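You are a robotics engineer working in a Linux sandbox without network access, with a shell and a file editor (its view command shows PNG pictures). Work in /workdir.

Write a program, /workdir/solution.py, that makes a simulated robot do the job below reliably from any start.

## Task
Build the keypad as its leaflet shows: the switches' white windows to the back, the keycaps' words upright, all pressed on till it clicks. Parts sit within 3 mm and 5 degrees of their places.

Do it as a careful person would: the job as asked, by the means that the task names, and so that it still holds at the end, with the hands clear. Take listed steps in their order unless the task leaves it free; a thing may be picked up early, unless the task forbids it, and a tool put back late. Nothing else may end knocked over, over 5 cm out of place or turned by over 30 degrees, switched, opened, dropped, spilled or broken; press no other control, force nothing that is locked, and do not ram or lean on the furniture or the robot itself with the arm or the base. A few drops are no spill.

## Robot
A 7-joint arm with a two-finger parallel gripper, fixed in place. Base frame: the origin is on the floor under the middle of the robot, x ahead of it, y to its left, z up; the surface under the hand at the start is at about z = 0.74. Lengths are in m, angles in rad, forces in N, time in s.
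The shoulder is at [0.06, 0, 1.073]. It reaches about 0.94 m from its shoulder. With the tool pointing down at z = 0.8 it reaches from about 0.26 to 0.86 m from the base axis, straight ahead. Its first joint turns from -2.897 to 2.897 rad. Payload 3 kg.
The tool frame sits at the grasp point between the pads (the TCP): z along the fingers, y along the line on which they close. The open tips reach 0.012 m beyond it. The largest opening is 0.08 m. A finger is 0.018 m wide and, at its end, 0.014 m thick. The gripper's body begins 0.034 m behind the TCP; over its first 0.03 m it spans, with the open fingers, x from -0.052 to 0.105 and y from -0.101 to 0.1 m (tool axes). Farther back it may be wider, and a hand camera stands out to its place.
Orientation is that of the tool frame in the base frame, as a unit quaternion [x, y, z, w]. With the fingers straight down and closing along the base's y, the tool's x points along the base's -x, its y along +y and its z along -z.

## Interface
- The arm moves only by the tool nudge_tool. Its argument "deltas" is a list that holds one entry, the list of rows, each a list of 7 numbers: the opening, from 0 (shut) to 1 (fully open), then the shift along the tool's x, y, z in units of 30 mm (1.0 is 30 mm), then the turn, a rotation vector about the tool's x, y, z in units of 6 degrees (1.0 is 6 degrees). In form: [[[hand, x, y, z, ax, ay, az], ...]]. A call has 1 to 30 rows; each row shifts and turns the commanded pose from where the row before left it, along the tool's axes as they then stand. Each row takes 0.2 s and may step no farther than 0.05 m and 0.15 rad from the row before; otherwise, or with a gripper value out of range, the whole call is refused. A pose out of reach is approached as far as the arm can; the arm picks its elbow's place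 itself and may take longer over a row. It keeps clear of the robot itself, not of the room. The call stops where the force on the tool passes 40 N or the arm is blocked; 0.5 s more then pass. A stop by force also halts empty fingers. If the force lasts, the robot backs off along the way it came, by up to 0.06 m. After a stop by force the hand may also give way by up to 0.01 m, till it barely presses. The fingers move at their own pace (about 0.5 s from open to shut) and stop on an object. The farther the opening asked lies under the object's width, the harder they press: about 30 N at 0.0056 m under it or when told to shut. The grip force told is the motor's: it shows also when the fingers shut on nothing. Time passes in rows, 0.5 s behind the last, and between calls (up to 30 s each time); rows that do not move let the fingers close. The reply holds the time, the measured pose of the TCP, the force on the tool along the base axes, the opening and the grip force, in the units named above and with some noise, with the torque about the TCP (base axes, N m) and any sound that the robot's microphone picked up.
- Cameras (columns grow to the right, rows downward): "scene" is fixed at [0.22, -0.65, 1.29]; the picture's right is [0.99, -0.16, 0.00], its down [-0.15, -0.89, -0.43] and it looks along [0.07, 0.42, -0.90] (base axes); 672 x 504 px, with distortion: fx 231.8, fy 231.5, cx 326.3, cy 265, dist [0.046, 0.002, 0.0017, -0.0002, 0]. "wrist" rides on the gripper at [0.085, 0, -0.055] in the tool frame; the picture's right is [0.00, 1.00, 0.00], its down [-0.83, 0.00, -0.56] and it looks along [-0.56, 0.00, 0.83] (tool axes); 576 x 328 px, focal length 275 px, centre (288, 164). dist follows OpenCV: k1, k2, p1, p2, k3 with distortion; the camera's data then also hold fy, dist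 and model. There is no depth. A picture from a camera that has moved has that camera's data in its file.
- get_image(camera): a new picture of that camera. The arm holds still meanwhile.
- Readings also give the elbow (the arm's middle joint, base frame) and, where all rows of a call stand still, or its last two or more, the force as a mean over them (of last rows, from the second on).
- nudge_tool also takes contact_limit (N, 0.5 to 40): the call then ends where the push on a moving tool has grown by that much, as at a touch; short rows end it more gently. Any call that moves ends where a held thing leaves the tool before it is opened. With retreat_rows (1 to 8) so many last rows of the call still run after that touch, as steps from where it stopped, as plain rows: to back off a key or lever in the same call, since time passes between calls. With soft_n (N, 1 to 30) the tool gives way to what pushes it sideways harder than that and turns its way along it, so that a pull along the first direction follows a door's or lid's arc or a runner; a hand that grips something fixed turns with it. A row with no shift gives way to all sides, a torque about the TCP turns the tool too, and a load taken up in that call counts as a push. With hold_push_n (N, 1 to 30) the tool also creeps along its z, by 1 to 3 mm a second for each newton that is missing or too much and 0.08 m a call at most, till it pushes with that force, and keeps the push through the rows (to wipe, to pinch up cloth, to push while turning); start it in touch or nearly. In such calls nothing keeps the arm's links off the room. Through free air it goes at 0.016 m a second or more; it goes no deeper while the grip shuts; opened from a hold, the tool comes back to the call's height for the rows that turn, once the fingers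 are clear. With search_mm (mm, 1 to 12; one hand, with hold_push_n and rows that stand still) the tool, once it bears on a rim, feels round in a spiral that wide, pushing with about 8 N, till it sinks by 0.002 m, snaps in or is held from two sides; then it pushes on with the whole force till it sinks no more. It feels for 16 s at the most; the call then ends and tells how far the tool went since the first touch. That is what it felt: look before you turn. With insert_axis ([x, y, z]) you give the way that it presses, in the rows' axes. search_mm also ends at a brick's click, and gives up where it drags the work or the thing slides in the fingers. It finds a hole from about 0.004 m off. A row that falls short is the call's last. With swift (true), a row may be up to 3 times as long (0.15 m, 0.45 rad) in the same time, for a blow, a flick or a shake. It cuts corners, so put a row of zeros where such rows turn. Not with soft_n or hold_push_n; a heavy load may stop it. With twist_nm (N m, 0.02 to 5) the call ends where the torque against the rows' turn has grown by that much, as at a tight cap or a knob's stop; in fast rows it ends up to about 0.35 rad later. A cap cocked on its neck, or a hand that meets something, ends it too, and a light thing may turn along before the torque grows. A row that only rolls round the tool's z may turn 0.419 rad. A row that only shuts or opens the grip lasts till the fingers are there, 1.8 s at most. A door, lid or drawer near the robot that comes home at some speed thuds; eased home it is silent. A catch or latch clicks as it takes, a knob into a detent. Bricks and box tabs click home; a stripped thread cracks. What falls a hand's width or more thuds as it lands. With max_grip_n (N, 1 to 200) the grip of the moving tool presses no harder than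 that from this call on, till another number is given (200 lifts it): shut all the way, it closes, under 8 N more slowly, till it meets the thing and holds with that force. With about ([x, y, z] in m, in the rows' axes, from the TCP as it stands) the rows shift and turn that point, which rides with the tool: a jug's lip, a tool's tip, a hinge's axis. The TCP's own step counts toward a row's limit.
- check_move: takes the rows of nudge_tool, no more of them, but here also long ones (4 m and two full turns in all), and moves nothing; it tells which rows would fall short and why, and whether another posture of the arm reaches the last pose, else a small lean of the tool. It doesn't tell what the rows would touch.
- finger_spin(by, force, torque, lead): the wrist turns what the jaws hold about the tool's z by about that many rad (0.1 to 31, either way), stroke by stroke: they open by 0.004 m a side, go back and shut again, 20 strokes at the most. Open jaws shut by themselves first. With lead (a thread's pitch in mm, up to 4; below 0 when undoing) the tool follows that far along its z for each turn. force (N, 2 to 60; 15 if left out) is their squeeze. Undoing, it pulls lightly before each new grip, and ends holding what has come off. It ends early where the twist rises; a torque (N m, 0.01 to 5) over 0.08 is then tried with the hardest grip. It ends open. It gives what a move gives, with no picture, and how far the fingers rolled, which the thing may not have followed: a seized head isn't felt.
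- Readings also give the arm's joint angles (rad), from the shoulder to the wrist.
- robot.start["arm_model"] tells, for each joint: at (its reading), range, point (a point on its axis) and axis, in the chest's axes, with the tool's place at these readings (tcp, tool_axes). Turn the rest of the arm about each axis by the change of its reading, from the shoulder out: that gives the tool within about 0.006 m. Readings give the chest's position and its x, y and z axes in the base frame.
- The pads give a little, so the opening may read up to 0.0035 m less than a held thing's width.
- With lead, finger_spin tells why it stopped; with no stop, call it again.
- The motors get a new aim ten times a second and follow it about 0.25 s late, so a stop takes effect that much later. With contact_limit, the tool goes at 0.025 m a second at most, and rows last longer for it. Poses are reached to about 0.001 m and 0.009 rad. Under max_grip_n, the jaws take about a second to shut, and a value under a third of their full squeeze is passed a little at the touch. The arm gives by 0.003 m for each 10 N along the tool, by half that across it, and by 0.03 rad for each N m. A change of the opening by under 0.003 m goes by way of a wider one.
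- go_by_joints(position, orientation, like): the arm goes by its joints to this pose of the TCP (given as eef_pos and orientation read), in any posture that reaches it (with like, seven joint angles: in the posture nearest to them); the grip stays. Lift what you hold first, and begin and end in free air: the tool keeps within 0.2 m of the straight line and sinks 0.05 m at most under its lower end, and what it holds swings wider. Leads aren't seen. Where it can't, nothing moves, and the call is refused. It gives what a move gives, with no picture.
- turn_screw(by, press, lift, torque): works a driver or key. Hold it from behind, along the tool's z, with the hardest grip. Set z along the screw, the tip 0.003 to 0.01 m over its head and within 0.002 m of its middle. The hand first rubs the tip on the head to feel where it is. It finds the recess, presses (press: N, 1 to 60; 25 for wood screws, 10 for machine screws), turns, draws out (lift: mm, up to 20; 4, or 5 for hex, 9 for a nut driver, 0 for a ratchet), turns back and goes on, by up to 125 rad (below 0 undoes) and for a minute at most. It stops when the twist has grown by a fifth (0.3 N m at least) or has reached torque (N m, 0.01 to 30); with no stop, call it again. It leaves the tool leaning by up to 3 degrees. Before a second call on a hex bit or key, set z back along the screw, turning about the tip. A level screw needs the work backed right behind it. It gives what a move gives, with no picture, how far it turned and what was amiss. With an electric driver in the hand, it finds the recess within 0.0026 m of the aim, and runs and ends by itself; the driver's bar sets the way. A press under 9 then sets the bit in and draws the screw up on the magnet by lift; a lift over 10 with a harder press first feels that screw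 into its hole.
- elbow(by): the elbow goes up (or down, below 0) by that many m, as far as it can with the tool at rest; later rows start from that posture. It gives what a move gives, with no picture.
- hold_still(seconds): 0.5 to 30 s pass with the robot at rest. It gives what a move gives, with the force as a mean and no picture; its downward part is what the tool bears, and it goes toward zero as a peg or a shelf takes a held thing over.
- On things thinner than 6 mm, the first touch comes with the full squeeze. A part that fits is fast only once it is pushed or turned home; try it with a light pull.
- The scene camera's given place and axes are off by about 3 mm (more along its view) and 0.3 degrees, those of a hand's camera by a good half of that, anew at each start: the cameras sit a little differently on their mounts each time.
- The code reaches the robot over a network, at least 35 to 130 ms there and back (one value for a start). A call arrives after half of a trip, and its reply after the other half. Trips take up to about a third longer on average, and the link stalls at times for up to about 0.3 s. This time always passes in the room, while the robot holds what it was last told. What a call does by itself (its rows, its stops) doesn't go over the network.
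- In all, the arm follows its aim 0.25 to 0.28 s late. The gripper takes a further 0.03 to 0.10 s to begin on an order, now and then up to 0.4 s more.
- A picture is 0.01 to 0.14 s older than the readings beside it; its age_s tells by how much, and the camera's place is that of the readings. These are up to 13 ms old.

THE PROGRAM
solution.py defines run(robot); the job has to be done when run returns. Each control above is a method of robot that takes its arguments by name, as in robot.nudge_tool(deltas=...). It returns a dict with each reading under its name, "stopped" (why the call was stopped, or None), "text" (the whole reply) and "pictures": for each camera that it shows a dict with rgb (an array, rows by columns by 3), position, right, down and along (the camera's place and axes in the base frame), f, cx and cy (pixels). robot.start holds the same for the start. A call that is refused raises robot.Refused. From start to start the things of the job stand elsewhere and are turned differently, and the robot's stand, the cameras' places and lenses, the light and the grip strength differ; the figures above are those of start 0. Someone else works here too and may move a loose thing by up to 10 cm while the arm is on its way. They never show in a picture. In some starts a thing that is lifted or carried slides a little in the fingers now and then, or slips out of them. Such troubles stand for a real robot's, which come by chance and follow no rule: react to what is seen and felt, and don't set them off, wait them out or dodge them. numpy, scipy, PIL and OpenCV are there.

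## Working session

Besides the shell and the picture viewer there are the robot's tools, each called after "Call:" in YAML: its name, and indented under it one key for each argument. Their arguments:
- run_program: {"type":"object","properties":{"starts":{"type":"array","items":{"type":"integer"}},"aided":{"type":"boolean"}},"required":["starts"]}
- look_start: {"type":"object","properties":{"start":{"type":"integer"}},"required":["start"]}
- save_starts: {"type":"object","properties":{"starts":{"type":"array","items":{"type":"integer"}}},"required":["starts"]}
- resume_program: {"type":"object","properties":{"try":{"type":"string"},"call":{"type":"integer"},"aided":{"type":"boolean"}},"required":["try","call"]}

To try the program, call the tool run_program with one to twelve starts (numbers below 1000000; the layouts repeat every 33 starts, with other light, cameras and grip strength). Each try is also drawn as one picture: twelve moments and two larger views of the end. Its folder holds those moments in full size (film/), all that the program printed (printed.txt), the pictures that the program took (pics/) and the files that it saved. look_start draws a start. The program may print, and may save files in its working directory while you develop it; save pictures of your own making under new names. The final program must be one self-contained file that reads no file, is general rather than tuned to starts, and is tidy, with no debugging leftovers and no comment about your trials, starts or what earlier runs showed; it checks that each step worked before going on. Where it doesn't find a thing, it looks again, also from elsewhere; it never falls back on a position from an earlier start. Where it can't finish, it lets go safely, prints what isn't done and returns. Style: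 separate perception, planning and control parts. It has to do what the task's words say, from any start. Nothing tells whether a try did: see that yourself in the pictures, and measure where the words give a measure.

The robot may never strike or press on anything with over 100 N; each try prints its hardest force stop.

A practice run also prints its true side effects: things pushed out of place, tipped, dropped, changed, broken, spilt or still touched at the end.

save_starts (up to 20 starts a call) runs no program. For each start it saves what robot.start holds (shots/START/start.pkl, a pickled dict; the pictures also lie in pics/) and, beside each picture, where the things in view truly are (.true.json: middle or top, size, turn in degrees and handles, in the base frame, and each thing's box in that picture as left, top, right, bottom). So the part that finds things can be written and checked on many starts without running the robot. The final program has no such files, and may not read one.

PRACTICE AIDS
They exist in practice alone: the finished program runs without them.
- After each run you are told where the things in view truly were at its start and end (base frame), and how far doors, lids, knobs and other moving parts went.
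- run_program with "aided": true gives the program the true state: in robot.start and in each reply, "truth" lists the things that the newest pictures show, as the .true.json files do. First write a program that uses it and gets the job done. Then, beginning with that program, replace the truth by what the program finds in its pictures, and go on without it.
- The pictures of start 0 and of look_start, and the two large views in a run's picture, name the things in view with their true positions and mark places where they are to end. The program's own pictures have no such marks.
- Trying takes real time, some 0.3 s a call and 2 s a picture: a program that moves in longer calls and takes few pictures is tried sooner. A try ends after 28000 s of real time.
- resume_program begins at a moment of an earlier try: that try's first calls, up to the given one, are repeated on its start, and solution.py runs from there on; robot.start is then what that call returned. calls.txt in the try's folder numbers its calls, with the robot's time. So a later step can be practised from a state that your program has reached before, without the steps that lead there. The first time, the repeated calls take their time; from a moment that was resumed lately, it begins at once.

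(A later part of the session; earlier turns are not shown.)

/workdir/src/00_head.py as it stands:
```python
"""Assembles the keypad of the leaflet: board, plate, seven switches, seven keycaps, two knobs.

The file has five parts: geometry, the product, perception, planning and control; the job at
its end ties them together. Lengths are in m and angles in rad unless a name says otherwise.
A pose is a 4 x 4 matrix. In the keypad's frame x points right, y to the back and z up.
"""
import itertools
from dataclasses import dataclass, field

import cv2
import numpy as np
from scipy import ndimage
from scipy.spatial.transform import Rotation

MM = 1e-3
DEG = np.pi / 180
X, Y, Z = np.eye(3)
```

```bash
cd /workdir && cat dev/eng.py dev/lib0.py dev/m.py && cat solution.py
```

```text
import sys,pickle
exec(open('/workdir/src/00_head.py').read()); exec(open('/workdir/src/10_geom.py').read())
_a=np.array([-0.5624,0,0.8269]); _a=unit(_a)
MOUNT0=pose_of((0.085,0,-0.055),np.array([Y,np.cross(_a,Y),_a]).T)
class View:
    def __init__(s,pic,opening=0.08,mount=None):
        s.rgb=pic['rgb'].astype(np.float32); s.f=pic['f']; s.c=np.array([pic['cx']-.5,pic['cy']-.5])
        A=np.array([pic['right'],pic['down'],pic['along']]).T; u,_,vt=np.linalg.svd(A)
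        s.tool=pose_of(pic['position'],u@vt)@inverse(MOUNT0); s.opening=opening; s.setm(MOUNT0 if mount is None else mount)
    def setm(s,m): s.cam=s.tool@m
    def project(s,P):
        q=apply(inverse(s.cam),P); return s.f*q[...,:2]/q[...,2:]+s.c
    def rays(s,uv): return unit(np.c_[(uv-s.c)/s.f,np.ones(len(uv))])@s.cam[:3,:3].T
    def sample(s,uv): return cv2.remap(s.rgb,uv[...,0].astype(np.float32),uv[...,1].astype(np.float32),cv2.INTER_LINEAR,borderMode=cv2.BORDER_REPLICATE)
def fingers(o):
    o=o*500
    return Shape([Solid('finger',square(19,15,(0,s*(o+7.0))),-8,12.5) for s in (1,-1)]+[Solid('finger',square(21,17,(0,s*(o+14))),-40,-6,square(20,9,(0,s*(o+11)))) for s in (1,-1)],10)
def visible(shape,pose,v,creases=(),block=True):
    inv=inverse(pose); eye=apply(inv,v.cam[:3,3]); fac=(shape.planes[:,:3]@eye+shape.planes[:,3]>0)[shape.faces]
    idx=np.flatnonzero(np.where(shape.facet,fac[:,0]!=fac[:,1],fac.any(1)))
    P=apply(pose,shape.points[idx]); uv=v.project(P); t=unit(v.project(P+shape.tangents[idx]@pose[:3,:3].T*1e-4)-uv); n=t[:,::-1]*[1,-1]
    d=shape.points[idx]-eye; dist=np.linalg.norm(d,axis=1)
    ok=shape.cast(eye,d/dist[:,None])[0]>dist-0.3e-3
    m=[shape.materials[shape.cast(eye,v.rays(uv+s*n*0.7)@pose[:3,:3])[1]] for s in (-1,1)]
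    ok&=(m[0]!=m[1])|np.isin(m[0],creases)
    ok&=(uv>4).all(1)&(uv<[571,323]).all(1)
    if block:
        F=fingers(v.opening); e=apply(inverse(v.tool),v.cam[:3,3])
        for s in (-2,2): ok&=F.cast(e,v.rays(uv+s*n)@v.tool[:3,:3])[0]>dist+0.003
    return idx[ok],uv[ok],n[ok],m[0][ok],m[1][ok]
def measure(v,uv,n,rng):
    s=np.arange(-rng-1,rng+1.01,0.5); t=n[:,::-1]*[1,-1]
    pr=sum(v.sample(uv[:,None]+s[None,:,None]*n[:,None]+k*t[:,None]) for k in (-.8,0,.8))/3
    g=pr[:,2:]-pr[:,:-2]; s=s[1:-1]
    mag=np.sqrt((g@np.array([.3,.55,.15]))**2+0.15*(g**2).sum(2))
    mag=ndimage.gaussian_filter1d(mag,0.8,axis=1)
    pk=(mag[:,1:-1]>=mag[:,:-2])&(mag[:,1:-1]>mag[:,2:])
    sc=pk*np.sqrt(mag[:,1:-1])*np.exp(-.5*(s[1:-1]/rng)**2); k=sc.argmax(1)+1; r=np.arange(len(k))
    a,b,c=mag[r,k-1],mag[r,k],mag[r,k+1]
    off=s[k]+0.5*np.clip(0.5*(a-c)/(a-2*b+c-1e-9),-1,1)
    return off,np.where(sc.max(1)>0,b,0)
def draw(v,shape,pose,sc=4,pad=12,gamma=0.7,creases=(),block=True):
    idx,uv,n,_,_=visible(shape,pose,v,creases,block)
    c=v.project(apply(pose,shape.corners)); lo=np.clip(c.min(0)-pad,0,[570,320]).astype(int); hi=np.clip(c.max(0)+pad,4,[576,328]).astype(int)
    im=cv2.resize(((v.rgb[lo[1]:hi[1],lo[0]:hi[0],::-1]/255)**gamma*255).astype(np.uint8),None,fx=sc,fy=sc,interpolation=cv2.INTER_CUBIC)
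    for p in (uv-lo+.5)*sc-.5: cv2.circle(im,(int(p[0]*16),int(p[1]*16)),12,(0,0,255),-1,cv2.LINE_AA,4)
    return im
def tile(ims,cols,out='/tmp/a.png'):
    H=max(i.shape[0] for i in ims); W=max(i.shape[1] for i in ims); g=np.zeros(((len(ims)+cols-1)//cols*H,cols*W,3),np.uint8)
    for k,i in enumerate(ims): g[k//cols*H:k//cols*H+i.shape[0],k%cols*W:k%cols*W+i.shape[1]]=i
    cv2.imwrite(out,g)
def survey(views,make,par,free,pose,pose_free,mount,mount_free,creases=(),ranges=(5,4,3,2,2,1.5,1.5,1.5),block=True,df=False):
    """offline fit of shape parameters, pose and mount"""
    par=dict(par); f0=views[0].f
    for rng in ranges:
        for v in views: v.setm(mount)
        sh=make(par); obs=[]
        for v in views:
            idx,uv,n,a,b=visible(sh,pose,v,creases,block)
            if len(idx)==0: obs.append(None); continue
            off,st=measure(v,uv,n,rng); obs.append((idx,uv+off[:,None]*n,n,st))
        def res(sh,pose,mount,df=0):
            out=[]
            for v,o in zip(views,obs):
                if o is None: continue
                v.setm(mount); v.f+=df; out.append(((v.project(apply(pose,sh.points[o[0]]))-o[1])*o[2]).sum(1)); v.f-=df
            return np.concatenate(out)
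        r=res(sh,pose,mount); st=np.concatenate([o[3] for o in obs if o is not None]); J=[]
        for k in free:
            q=dict(par); q[k]+=1e-4; J.append((res(make(q),pose,mount)-r)/1e-4)
        for k in pose_free: J.append((res(sh,stepped(pose,np.eye(6)[k]*1e-6),mount)-r)/1e-3)
        for k in mount_free: J.append((res(sh,pose,stepped(mount,np.eye(6)[k]*1e-6))-r)/1e-3)
        if df: J.append((res(sh,pose,mount,1e-3)-r)/1e-3)
        J=np.array(J).T; d=np.zeros(J.shape[1])
        for it in range(8):
            w=np.minimum(st/15,1)**2/(1+((r+J@d)/(rng*.2))**2)
            H=J.T@(J*w[:,None])+np.eye(len(d))*0.02; d=-np.linalg.solve(H,J.T@(w*r))
        sd=np.sqrt(np.diag(np.linalg.inv(H)))*.3
        for k,x in zip(free,d): par[k]+=x
        s=np.zeros(6); s[list(pose_free)]=d[len(free):len(free)+len(pose_free)]*1e-3; pose=stepped(pose,s)
        s=np.zeros(6); s[list(mount_free)]=d[len(free)+len(pose_free):len(free)+len(pose_free)+len(mount_free)]*1e-3; mount=stepped(mount,s)
        if df:
            for v in views: v.f+=d[-1]
    for v in views: v.setm(mount)
    e=np.abs(r+J@d); print('n',len(r),'med',np.median(e[st>10]).round(3),'in',(e<.6).mean().round(2),'f',views[0].f,{k:'%.2f(%.2f)'%(par[k],x) for k,x in zip(free,sd)})
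    print(' pose',np.round(pose[:3,3]*1e3,2),'yaw %.2f tilt %.2f'%(heading(pose[:3,0])/DEG,tilt_of(pose)/DEG),'mount',np.round(step_between(MOUNT0,mount)*1e3,2),'sd',np.round(sd[len(free):],2))
    return par,pose,mount
np.set_printoptions(suppress=True,linewidth=200)
import numpy as np, cv2, pickle, time
from scipy.spatial.transform import Rotation as Rot
CAM_P=np.array([0.085,0,-0.055]); 
def down(yaw):
    """tool pointing down, camera looking along world heading yaw"""
    c,s=np.cos(yaw),np.sin(yaw)
    return np.array([[-c,-s,0],[-s,c,0],[0,0,-1.]]).T
class Arm:
    def __init__(s,robot):
        s.r=robot; s.upd(robot.start); s.p=s.mp.copy(); s.R=s.mR.copy(); s.hand=1.0; s.n=0
    def upd(s,rep):
        s.rep=rep; s.mp=np.array(rep['eef_pos']); s.mR=Rot.from_quat(rep['orientation']).as_matrix()
    def rows(s,p,R,step=0.04,ang=0.13,hand=None,n=None):
        rv=Rot.from_matrix(s.R.T@R).as_rotvec()
        if n is None: n=int(max(1,np.ceil(np.linalg.norm(p-s.p)/step),np.ceil(np.linalg.norm(rv)/ang)))
        out=[]; Rc=s.R.copy(); d=(p-s.p)/n
        for i in range(n):
            out.append([s.hand,*(Rc.T@d/0.03),*(rv/n/np.radians(6))]); Rc=Rc@Rot.from_rotvec(rv/n).as_matrix()
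        return [[float(x) for x in r] for r in out]
    def go(s,p,R=None,step=0.04,hand=None,**kw):
        p=np.array(p,float); R=s.R if R is None else R
        if hand is not None: s.hand=hand
        rows=s.rows(p,R,step)
        for i in range(0,len(rows),30):
            rep=s.r.nudge_tool(deltas=[rows[i:i+30]],**kw); s.upd(rep)
            if rep['stopped']: print('STOP',rep['stopped']); break
        s.p=p; s.R=R
        err=np.linalg.norm(s.mp-p)
        if rep['stopped'] or err>0.003:
            print('off',err,s.mp); s.p=s.mp.copy(); s.R=s.mR.copy()
        return rep
    def pic(s,name=None,cam='wrist'):
        rep=s.r.get_image(camera=cam); s.last=rep; pic=rep['pictures'][cam]
        if name: pickle.dump(rep,open(name+'.pkl','wb'))
        return pic
def look(target,dist,yaw,pitch):
    """camera at dist from target, heading yaw, pitch below the horizontal"""
    a=np.array([np.cos(yaw)*np.cos(pitch),np.sin(yaw)*np.cos(pitch),-np.sin(pitch)])
    R=down(yaw)@Rot.from_rotvec([0,1,0]).as_matrix() if False else down(yaw)
    y=R[:,1]
    a0=R@np.array([-0.5629,0,0.8265])
    ang=np.arctan2(np.cross(a0,a)@y,a0@a)
    R=Rot.from_rotvec(y*ang).as_matrix()@R
    c=np.array(target)-a*dist
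    return c-R@CAM_P,R
import sys,cv2,numpy as np
# usage: m.py out cols scale files...
out,cols,sc=sys.argv[1],int(sys.argv[2]),float(sys.argv[3])
ims=[]
for f in sys.argv[4:]:
    crop=None
    if '@' in f: f,c=f.split('@'); crop=[int(v) for v in c.split(',')]
    im=cv2.imread(f)
    if crop: im=im[crop[1]:crop[3],crop[0]:crop[2]]
    im=cv2.resize(im,None,fx=sc,fy=sc,interpolation=cv2.INTER_CUBIC if sc>1 else cv2.INTER_AREA)
    cv2.putText(im,f.split('/')[-1][:-4],(3,14),0,0.5,(0,0,255),1); ims.append(im)
H=max(i.shape[0] for i in ims); W=max(i.shape[1] for i in ims)
rows=(len(ims)+cols-1)//cols
g=np.zeros((rows*H,cols*W,3),np.uint8)
for k,i in enumerate(ims): g[k//cols*H:k//cols*H+i.shape[0],k%cols*W:k%cols*W+i.shape[1]]=i
cv2.imwrite(out,g)
import sys,os
sys.path.insert(0,'/workdir/dev')
from lib0 import *
def run(robot):
    a=Arm(robot); log=[]; T=[robot.start['truth']]
    def shot(name,t,d,yaw,pitch):
        p,R=look(t,d,np.radians(yaw),np.radians(pitch))
        a.go(p,R); a.upd(robot.nudge_tool(deltas=[[[1,0,0,0,0,0,0]]*3])); pic=a.pic(); log.append((name,pic,a.rep,a.last.get('truth')))
    def find(name,near):
        tr=robot.get_image(camera='scene')['truth']+robot.get_image(camera='wrist')['truth']
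        return np.array(min((x for x in tr if x['name']==name),key=lambda x:np.hypot(*(np.array(x['centre'][:2])-near)))['centre'])
    def up(): a.go([*a.p[:2],0.93])
    a.go([0.5,0,0.95])
    for yaw,pitch,d in ((0,88,.17),(-80,88,.19),(80,88,.19),(80,56,.19),(0,56,.17),(-80,56,.19),(-120,56,.19),(-170,70,.17),(-80,30,.2),(-40,30,.2),(0,30,.2),(40,30,.2),(80,30,.2)):
        shot('base',(0.534,-0.1,0.76),d,yaw,pitch)
    up(); t=find('keypad board',(0.43,0.07))
    for yaw,pitch,d in ((70,88,.17),(70,56,.17),(70,25,.17),(-18,25,.2),(-18,56,.19),(-18,88,.19),(-60,56,.19),(-108,56,.17),(-108,25,.17)):
        shot('board',t,d,yaw,pitch)
    up(); a.go([0.6,-0.1,0.93],down(0))
    for yaw,pitch,d in ((0,75,.17),(0,56,.17),(0,35,.17),(0,20,.2),(50,35,.2),(50,60,.2),(-50,60,.2),(-50,35,.2)):
        shot('plate',(0.732,-0.1,0.757),d,yaw,pitch)
    for name,near in (('key switch',(0.4,-0.1)),('knurled knob',(0.4,-0.2)),('red keycap',(0.4,0))):
        up()
        for k,(yaw,pitch,d) in enumerate(((0,88,.15),(50,56,.135),(5,56,.135),(-40,56,.135),(-85,56,.135),(-85,30,.14),(-40,30,.14),(5,30,.14),(50,30,.14),(50,15,.17),(5,15,.17),(-40,15,.17))):
            if k==0 and name=='knurled knob': shot('x',(0.55,-0.25,0.75),0.3,0,80)
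            if k<3: t=find(name,near if k==0 else t[:2])
            shot(name,t+[0,0,0.002],d,yaw,pitch)
    pickle.dump(log,open('log.pkl','wb'))
```

View /workdir/start0/pics/000_scene.png

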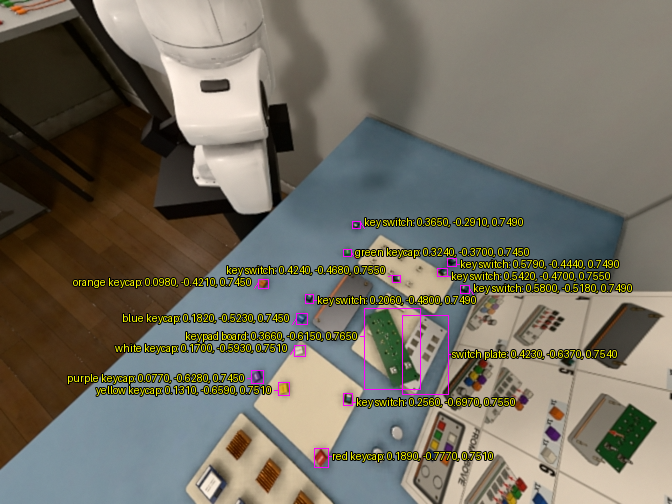

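View /workdir/start0/pics/000_wrist.png

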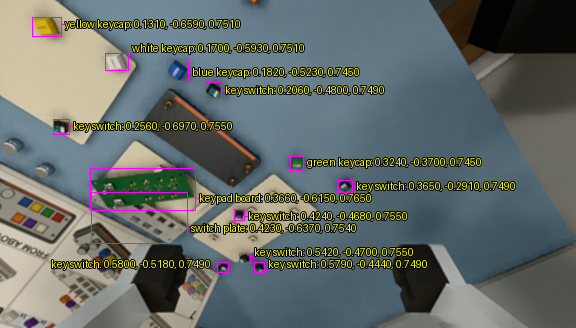

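```bash
cd /workdir && ls runs/006_start25/pics | head -40; ls runs/010_start23; cat dev/meas3.py; cat dev/crops.py; cat dev/meas2.py
```

```text
000_scene.json
000_scene.png
000_wrist.json
000_wrist.png
003_wrist.json
003_wrist.png
006_wrist.json
006_wrist.png
008_wrist.json
008_wrist.png
010_wrist.json
010_wrist.png
012_wrist.json
012_wrist.png
015_wrist.json
015_wrist.png
017_wrist.json
017_wrist.png
019_wrist.json
019_wrist.png
021_wrist.json
021_wrist.png
024_wrist.json
024_wrist.png
026_wrist.json
026_wrist.png
028_wrist.json
028_wrist.png
calls.txt
film
film.png
log.pkl
pics
printed.txt
solution.py
from eng import *
log=pickle.load(open('/workdir/runs/010_start23/log.pkl','rb'))
V=[View(p) for n,p,r,t in log]
m=pickle.load(open('/tmp/board.pkl','rb'))[2]
def base(p):
    S=[Solid('base',rounded(p['L'],p['W'],p['r']),0),Solid('orange',square(p['sl'],p['sw'],(0,p['sy'])),p['sh'])]
    for x,y in ((-69,19),(-69,-19),(69,23),(69,-23)):
        S+=[Solid('brass',circle(p['d1'],(x,y),12),0,p['h1']),Solid('stud',circle(p['d2'],(x,y),12),p['h1'],p['h2']-p['c']),Solid('stud',circle(p['d2'],(x,y),12),p['h2']-p['c'],p['h2'],circle(p['d3'],(x,y),12))]
    return Shape(S,1.5)
par=dict(L=164,W=72,r=8,sl=138,sw=4.5,sy=-33,sh=.2,d1=6.5,h1=7,d2=3.5,h2=19,d3=2,c=2)
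pose=pose_of((0.534,-0.104,0.75),turn(Z*-90*DEG))
vb=V[:13]
par,pose,_=survey(vb,base,par,[],pose,[0,1,2,5],m,[],ranges=(12,10,8,6,5,4,3))
par,pose,_=survey(vb,base,par,list(par),pose,[0,1,2,5],m,[],ranges=(3,2,2,1.5,1.5,1.5))
survey(vb,base,par,[],pose,[0,1,2,5],m,range(6),ranges=(1.5,1.5,1.5))
for v in V: v.setm(m)
ims=[draw(V[i],base(par),pose,2.5) for i in (0,10)]; bpose=pose
def plate(p):
    S=[Solid('plate',square(p['L'],p['W']),0)]
    for x,y in ((-69,19),(-69,-19),(69,23),(69,-23)): S.append(Solid('hole',circle(p['d'],(x,y)),0.02))
    for x,y in [(-54+22*i,-16) for i in range(4)]+[(-43+22*i,16) for i in range(3)]: S.append(Solid('hole',square(p['a'],p['b'],(x,y)),0.02))
    for s in (1,-1): S.append(Solid('hole',square(p['ea'],p['eb'],(46,16*s)),0.02))
    return Shape(S,1.2)
pp=dict(L=150,W=58,d=4.4,a=13.2,b=13.2,ea=13.2,eb=13.2)
pose=pose_of((0.732,-0.1,0.757),turn(Z*-89*DEG)); vp=V[22:30]
pp,pose,_=survey(vp,plate,pp,[],pose,range(6),m,[],ranges=(5,4,3,2))
pp,pose,_=survey(vp,plate,pp,list(pp),pose,range(6),m,[],ranges=(2,2,1.5,1.5))
print('plate in base',np.round(step_between(bpose,pose)*1e3,1))
ims+=[draw(V[i],plate(pp),pose,3,pad=20) for i in (22,25,26,24)]
tile(ims,2); pickle.dump(bpose,open('/tmp/bpose.pkl','wb'))
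def crop(v,c,h=34,sc=5,g=.55):
    u=v.project(np.array(c)).astype(int); im=v.rgb[max(0,u[1]-h):u[1]+h,max(0,u[0]-h):u[0]+h,::-1][::-1,::-1]
    return cv2.resize(((im/255)**g*255).astype(np.uint8),None,fx=sc,fy=sc,interpolation=cv2.INTER_CUBIC)
for i in (30,48,55): print([x for x in log[i][3] if x['name']==log[i][0]])
tile([crop(V[i],(0.395,-0.124,0.749)) for i in range(30,37)]+[crop(V[i],(0.72,-0.231,0.748)) for i in (22,24,26)]+[crop(V[i],(0.426,-0.061,0.745),g=.8) for i in (55,56,58,61,64)],5,'/tmp/b.png')
import sys,pickle,cv2,numpy as np
log=pickle.load(open(sys.argv[1],'rb')); name=sys.argv[2]; w,h,sc,cols=int(sys.argv[3]),int(sys.argv[4]),float(sys.argv[5]),int(sys.argv[6])
ims=[]
for i,(n,p,r) in enumerate(log):
    if n!=name: continue
    im=p['rgb'][max(0,164-h):164+h,max(0,288-w):288+w,::-1].astype(np.float32)/255
    if len(sys.argv)>7: im=im**float(sys.argv[7])
    im=cv2.resize((im*255).astype(np.uint8),None,fx=sc,fy=sc,interpolation=cv2.INTER_CUBIC); cv2.putText(im,str(i),(3,14),0,0.5,(0,0,255),1); ims.append(im)
while len(ims)%cols: ims.append(ims[0]*0)
cv2.imwrite('/tmp/a.png',np.vstack([np.hstack(ims[i:i+cols]) for i in range(0,len(ims),cols)]))
from eng import *
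log=pickle.load(open('/workdir/runs/010_start23/log.pkl','rb'))
V=[View(p) for n,p,r,t in log]
def board(p):
    S=[Solid('green',square(p['L'],p['W']),-p['T'],0)]
    for x,y in ((p['x1'],p['y1']),(p['x1'],-p['y1']),(p['x2'],p['y2']),(p['x2'],-p['y2'])): S.append(Solid('hole',circle(p['d'],(x,y)),0))
    for x,y in [(p['kf']+p['pitch']*i,-p['ky']) for i in range(4)]+[(p['kb']+p['pitch']*i,p['ky']) for i in range(3)]:
        S.append(Solid('hole',circle(p['kd'],(x,y)),0))
        S.append(Solid('gold',circle(p['gd'],(x+p['g1x'],y+p['g1y'])),0)); S.append(Solid('gold',circle(p['gd'],(x+p['g2x'],y+p['g2y'])),0))
    for s in (1,-1):
        S.append(Solid('enc',square(p['ew'],p['ed'],(p['ex'],s*p['ey'])),0,p['eh'])); S.append(Solid('shaft',circle(p['sd'],(p['ex'],s*p['ey'])),p['eh'],p['sh']))
    return Shape(S,1.2)
bp=dict(L=150,W=58,T=1.6,x1=-69.5,y1=19,x2=69.5,y2=23,d=4.4,kf=-55,kb=-44,pitch=22,ky=16,kd=4.4,gd=2.8,g1x=-3.8,g1y=3.8,g2x=2.5,g2y=5,ew=12,ed=12,ex=48,ey=16,eh=6,sd=6,sh=22)
pose=pose_of((0.431,0.068,0.7425),turn(Z*-18*DEG))
vb=V[13:22]
bp,pose,m=survey(vb,board,bp,[],pose,range(6),MOUNT0,range(6),ranges=(10,8,6,5,4,3,3))
bp,pose,m=survey(vb,board,bp,list(bp),pose,range(6),m,range(6),ranges=(3,3,2,2,1.5,1.5))
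for v in vb:
    p2=survey([v],board,bp,[],pose,range(6),m,[],ranges=(1.5,1.5))[1]
tile([draw(V[i],board(bp),pose,2.5) for i in (13,15,16,19,20,21)],2)
pickle.dump((bp,pose,m),open('/tmp/board.pkl','wb'))
```

```bash
cd /workdir && python dev/m.py /tmp/a.png 3 1 $(ls runs/006_start25/pics/*wrist.png | sed -n '4,15p')
```

```text
(no output)
```

View /tmp/a.png

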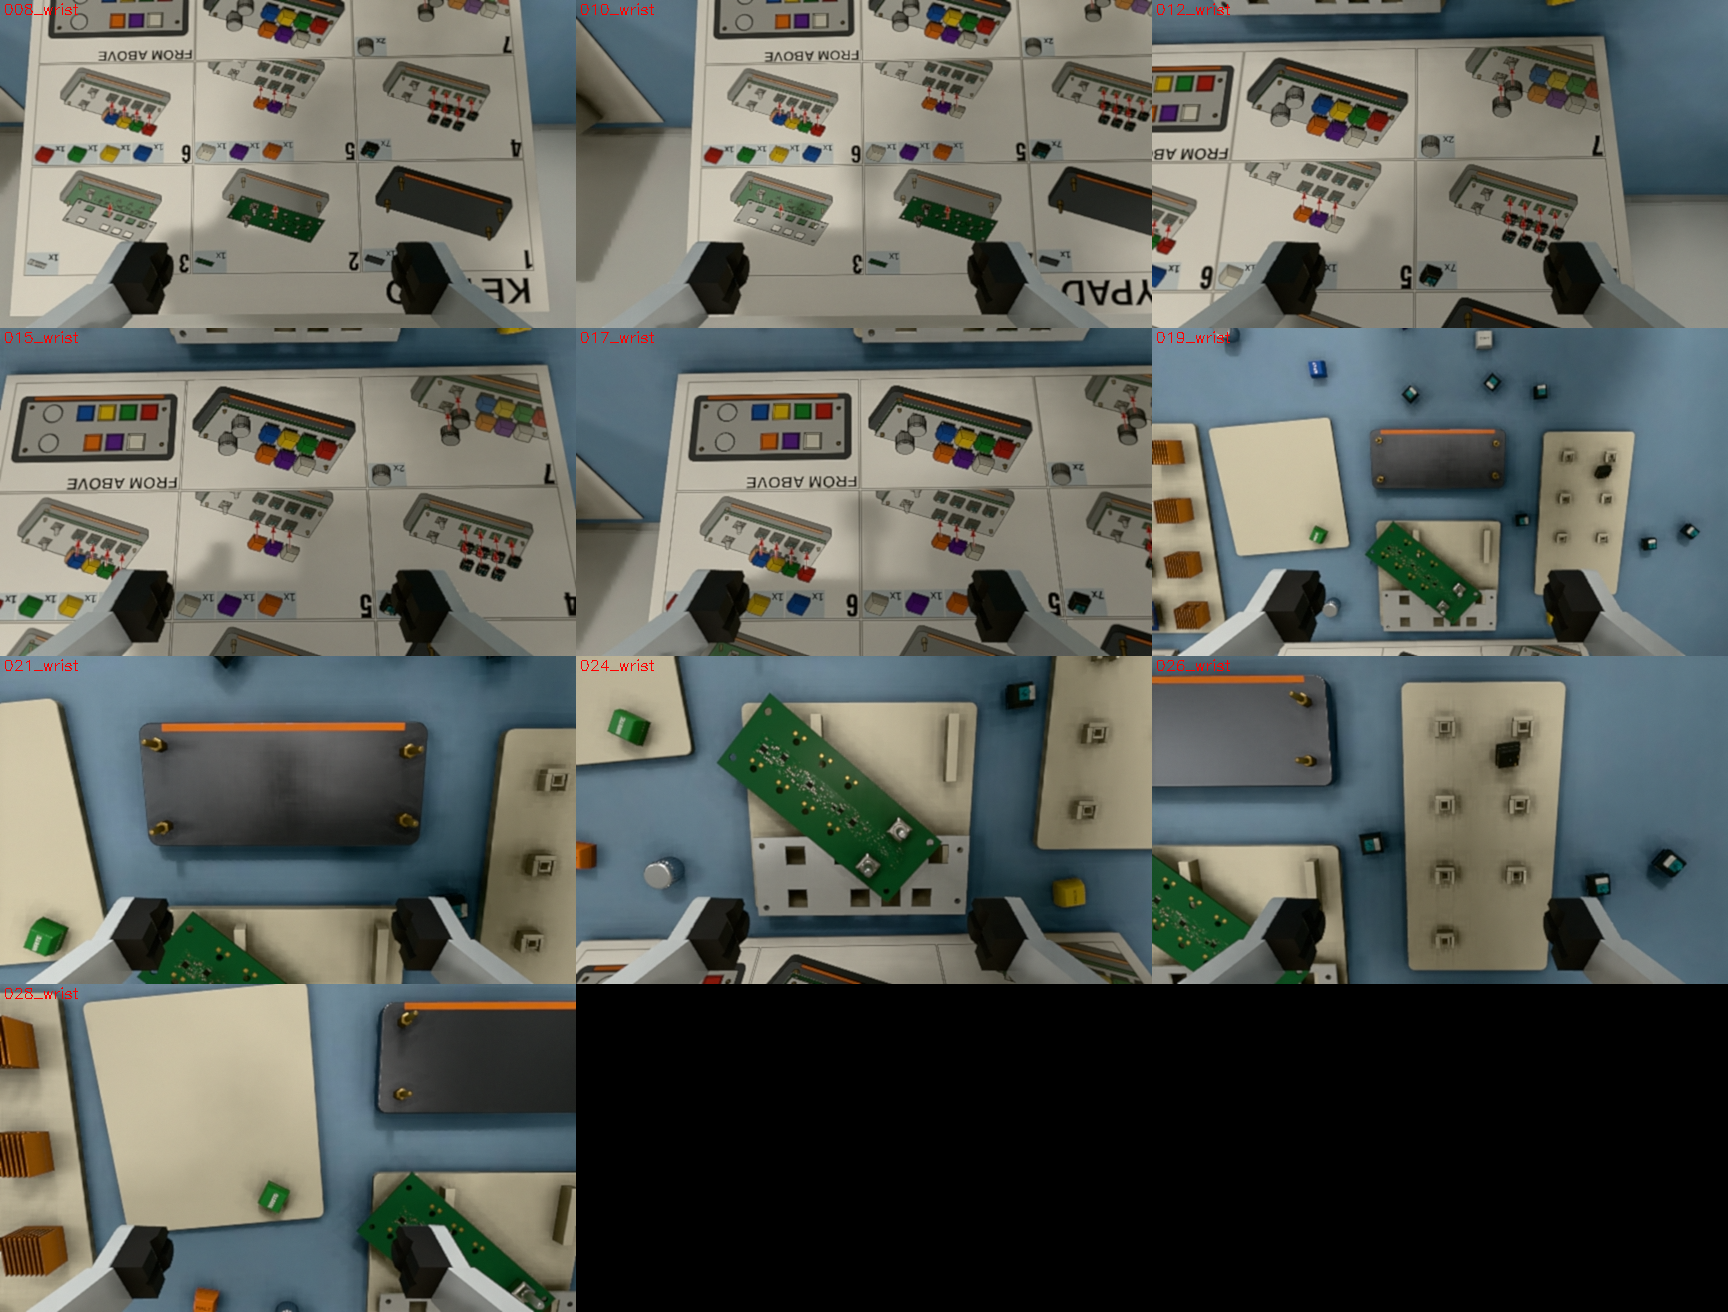

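```bash
cd /workdir/dev && sed -i 's/pose_of((0.534,-0.104,0.75)/pose_of((0.559,-0.104,0.75)/' meas3.py && time python meas3.py
```

```text
n 9300 med 0.536 in 0.55 f 275.1 {}
 pose [ 559.91 -104.74  751.41] yaw -89.93 tilt 0.00 mount [-0.55  0.27 -1.55  6.89 -0.9   1.83] sd [0.01 0.   0.01 0.07]
n 8837 med 0.237 in 0.83 f 275.1 {'L': '162.57(0.02)', 'W': '70.24(0.01)', 'r': '5.70(0.08)', 'sl': '135.99(0.06)', 'sw': '4.15(0.01)', 'sy': '-33.08(0.01)', 'sh': '0.25(0.02)', 'd1': '7.04(0.02)', 'h1': '7.80(0.03)', 'd2': '4.03(0.02)', 'h2': '19.50(0.04)', 'd3': '1.88(0.04)', 'c': '3.92(0.07)'}
 pose [ 559.9  -104.7   751.98] yaw -89.94 tilt 0.00 mount [-0.55  0.27 -1.55  6.89 -0.9   1.83] sd [0.01 0.01 0.01 0.07]
n 8932 med 0.217 in 0.85 f 275.1 {}
 pose [ 559.89 -104.71  752.21] yaw -89.95 tilt 0.00 mount [-0.72  0.14 -1.74  5.42 -0.44  2.04] sd [0.01 0.   0.01 0.33 0.05 0.03 0.02 0.15 0.26 0.28]
n 6439 med 0.413 in 0.69 f 275.1 {}
 pose [731.39 -99.86 756.37] yaw -88.75 tilt 1.05 mount [-0.55  0.27 -1.55  6.89 -0.9   1.83] sd [0.01 0.01 0.01 0.3  0.17 0.15]
n 6722 med 0.171 in 0.89 f 275.1 {'L': '150.26(0.02)', 'W': '58.08(0.02)', 'd': '4.49(0.02)', 'a': '14.07(0.01)', 'b': '13.99(0.02)', 'ea': '14.01(0.03)', 'eb': '14.00(0.03)'}
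 pose [731.49 -99.74 756.61] yaw -88.80 tilt 0.12 mount [-0.55  0.27 -1.55  6.89 -0.9   1.83] sd [0.01 0.01 0.01 0.32 0.15 0.14]
plate in base [ -4.8 171.6   4.6   2.2  -0.1  19.8]
[{'name': 'key switch', 'centre': [0.688, 0.163, 0.749], 'size': [0.016, 0.016, 0.019], 'yaw': -104.0, 'tilt': 0, 'foot_top_z': [0.74, 0.759]}, {'name': 'key switch', 'centre': [0.459, 0.205, 0.749], 'size': [0.016, 0.016, 0.019], 'yaw': 67.0, 'tilt': 0, 'foot_top_z': [0.74, 0.759]}, {'name': 'key switch', 'centre': [0.395, -0.124, 0.749], 'size': [0.016, 0.016, 0.019], 'yaw': 30.0, 'tilt': 0, 'foot_top_z': [0.74, 0.759]}, {'name': 'key switch', 'centre': [0.548, 0.037, 0.755], 'size': [0.016, 0.016, 0.019], 'yaw': -133.0, 'tilt': 0, 'foot_top_z': [0.746, 0.765]}, {'name': 'key switch', 'centre': [0.643, 0.182, 0.749], 'size': [0.016, 0.016, 0.019], 'yaw': 64.0, 'tilt': 0, 'foot_top_z': [0.74, 0.759]}, {'name': 'key switch', 'centre': [0.62, 0.071, 0.754], 'size': [0.016, 0.016, 0.019], 'yaw': -134.0, 'tilt': 140, 'foot_top_z': [0.742, 0.766]}, {'name': 'key switch', 'centre': [0.775, 0.101, 0.749], 'size': [0.016, 0.016, 0.019], 'yaw': -163.0, 'tilt': 0, 'foot_top_z': [0.74, 0.759]}]
[{'name': 'knurled knob', 'centre': [0.72, -0.231, 0.748], 'size': [0.02, 0.02, 0.016], 'yaw': -128.0, 'tilt': 0, 'foot_top_z': [0.74, 0.756]}, {'name': 'knurled knob', 'centre': [0.562, -0.302, 0.754], 'size': [0.02, 0.02, 0.016], 'yaw': -147.0, 'tilt': 0, 'foot_top_z': [0.746, 0.762]}]
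[{'name': 'red keycap', 'centre': [0.426, -0.061, 0.745], 'size': [0.018, 0.018, 0.011], 'yaw': 62.0, 'tilt': 0, 'foot_top_z': [0.74, 0.751]}]
real	0m4.918s
user	0m5.008s
sys	0m0.658s
```

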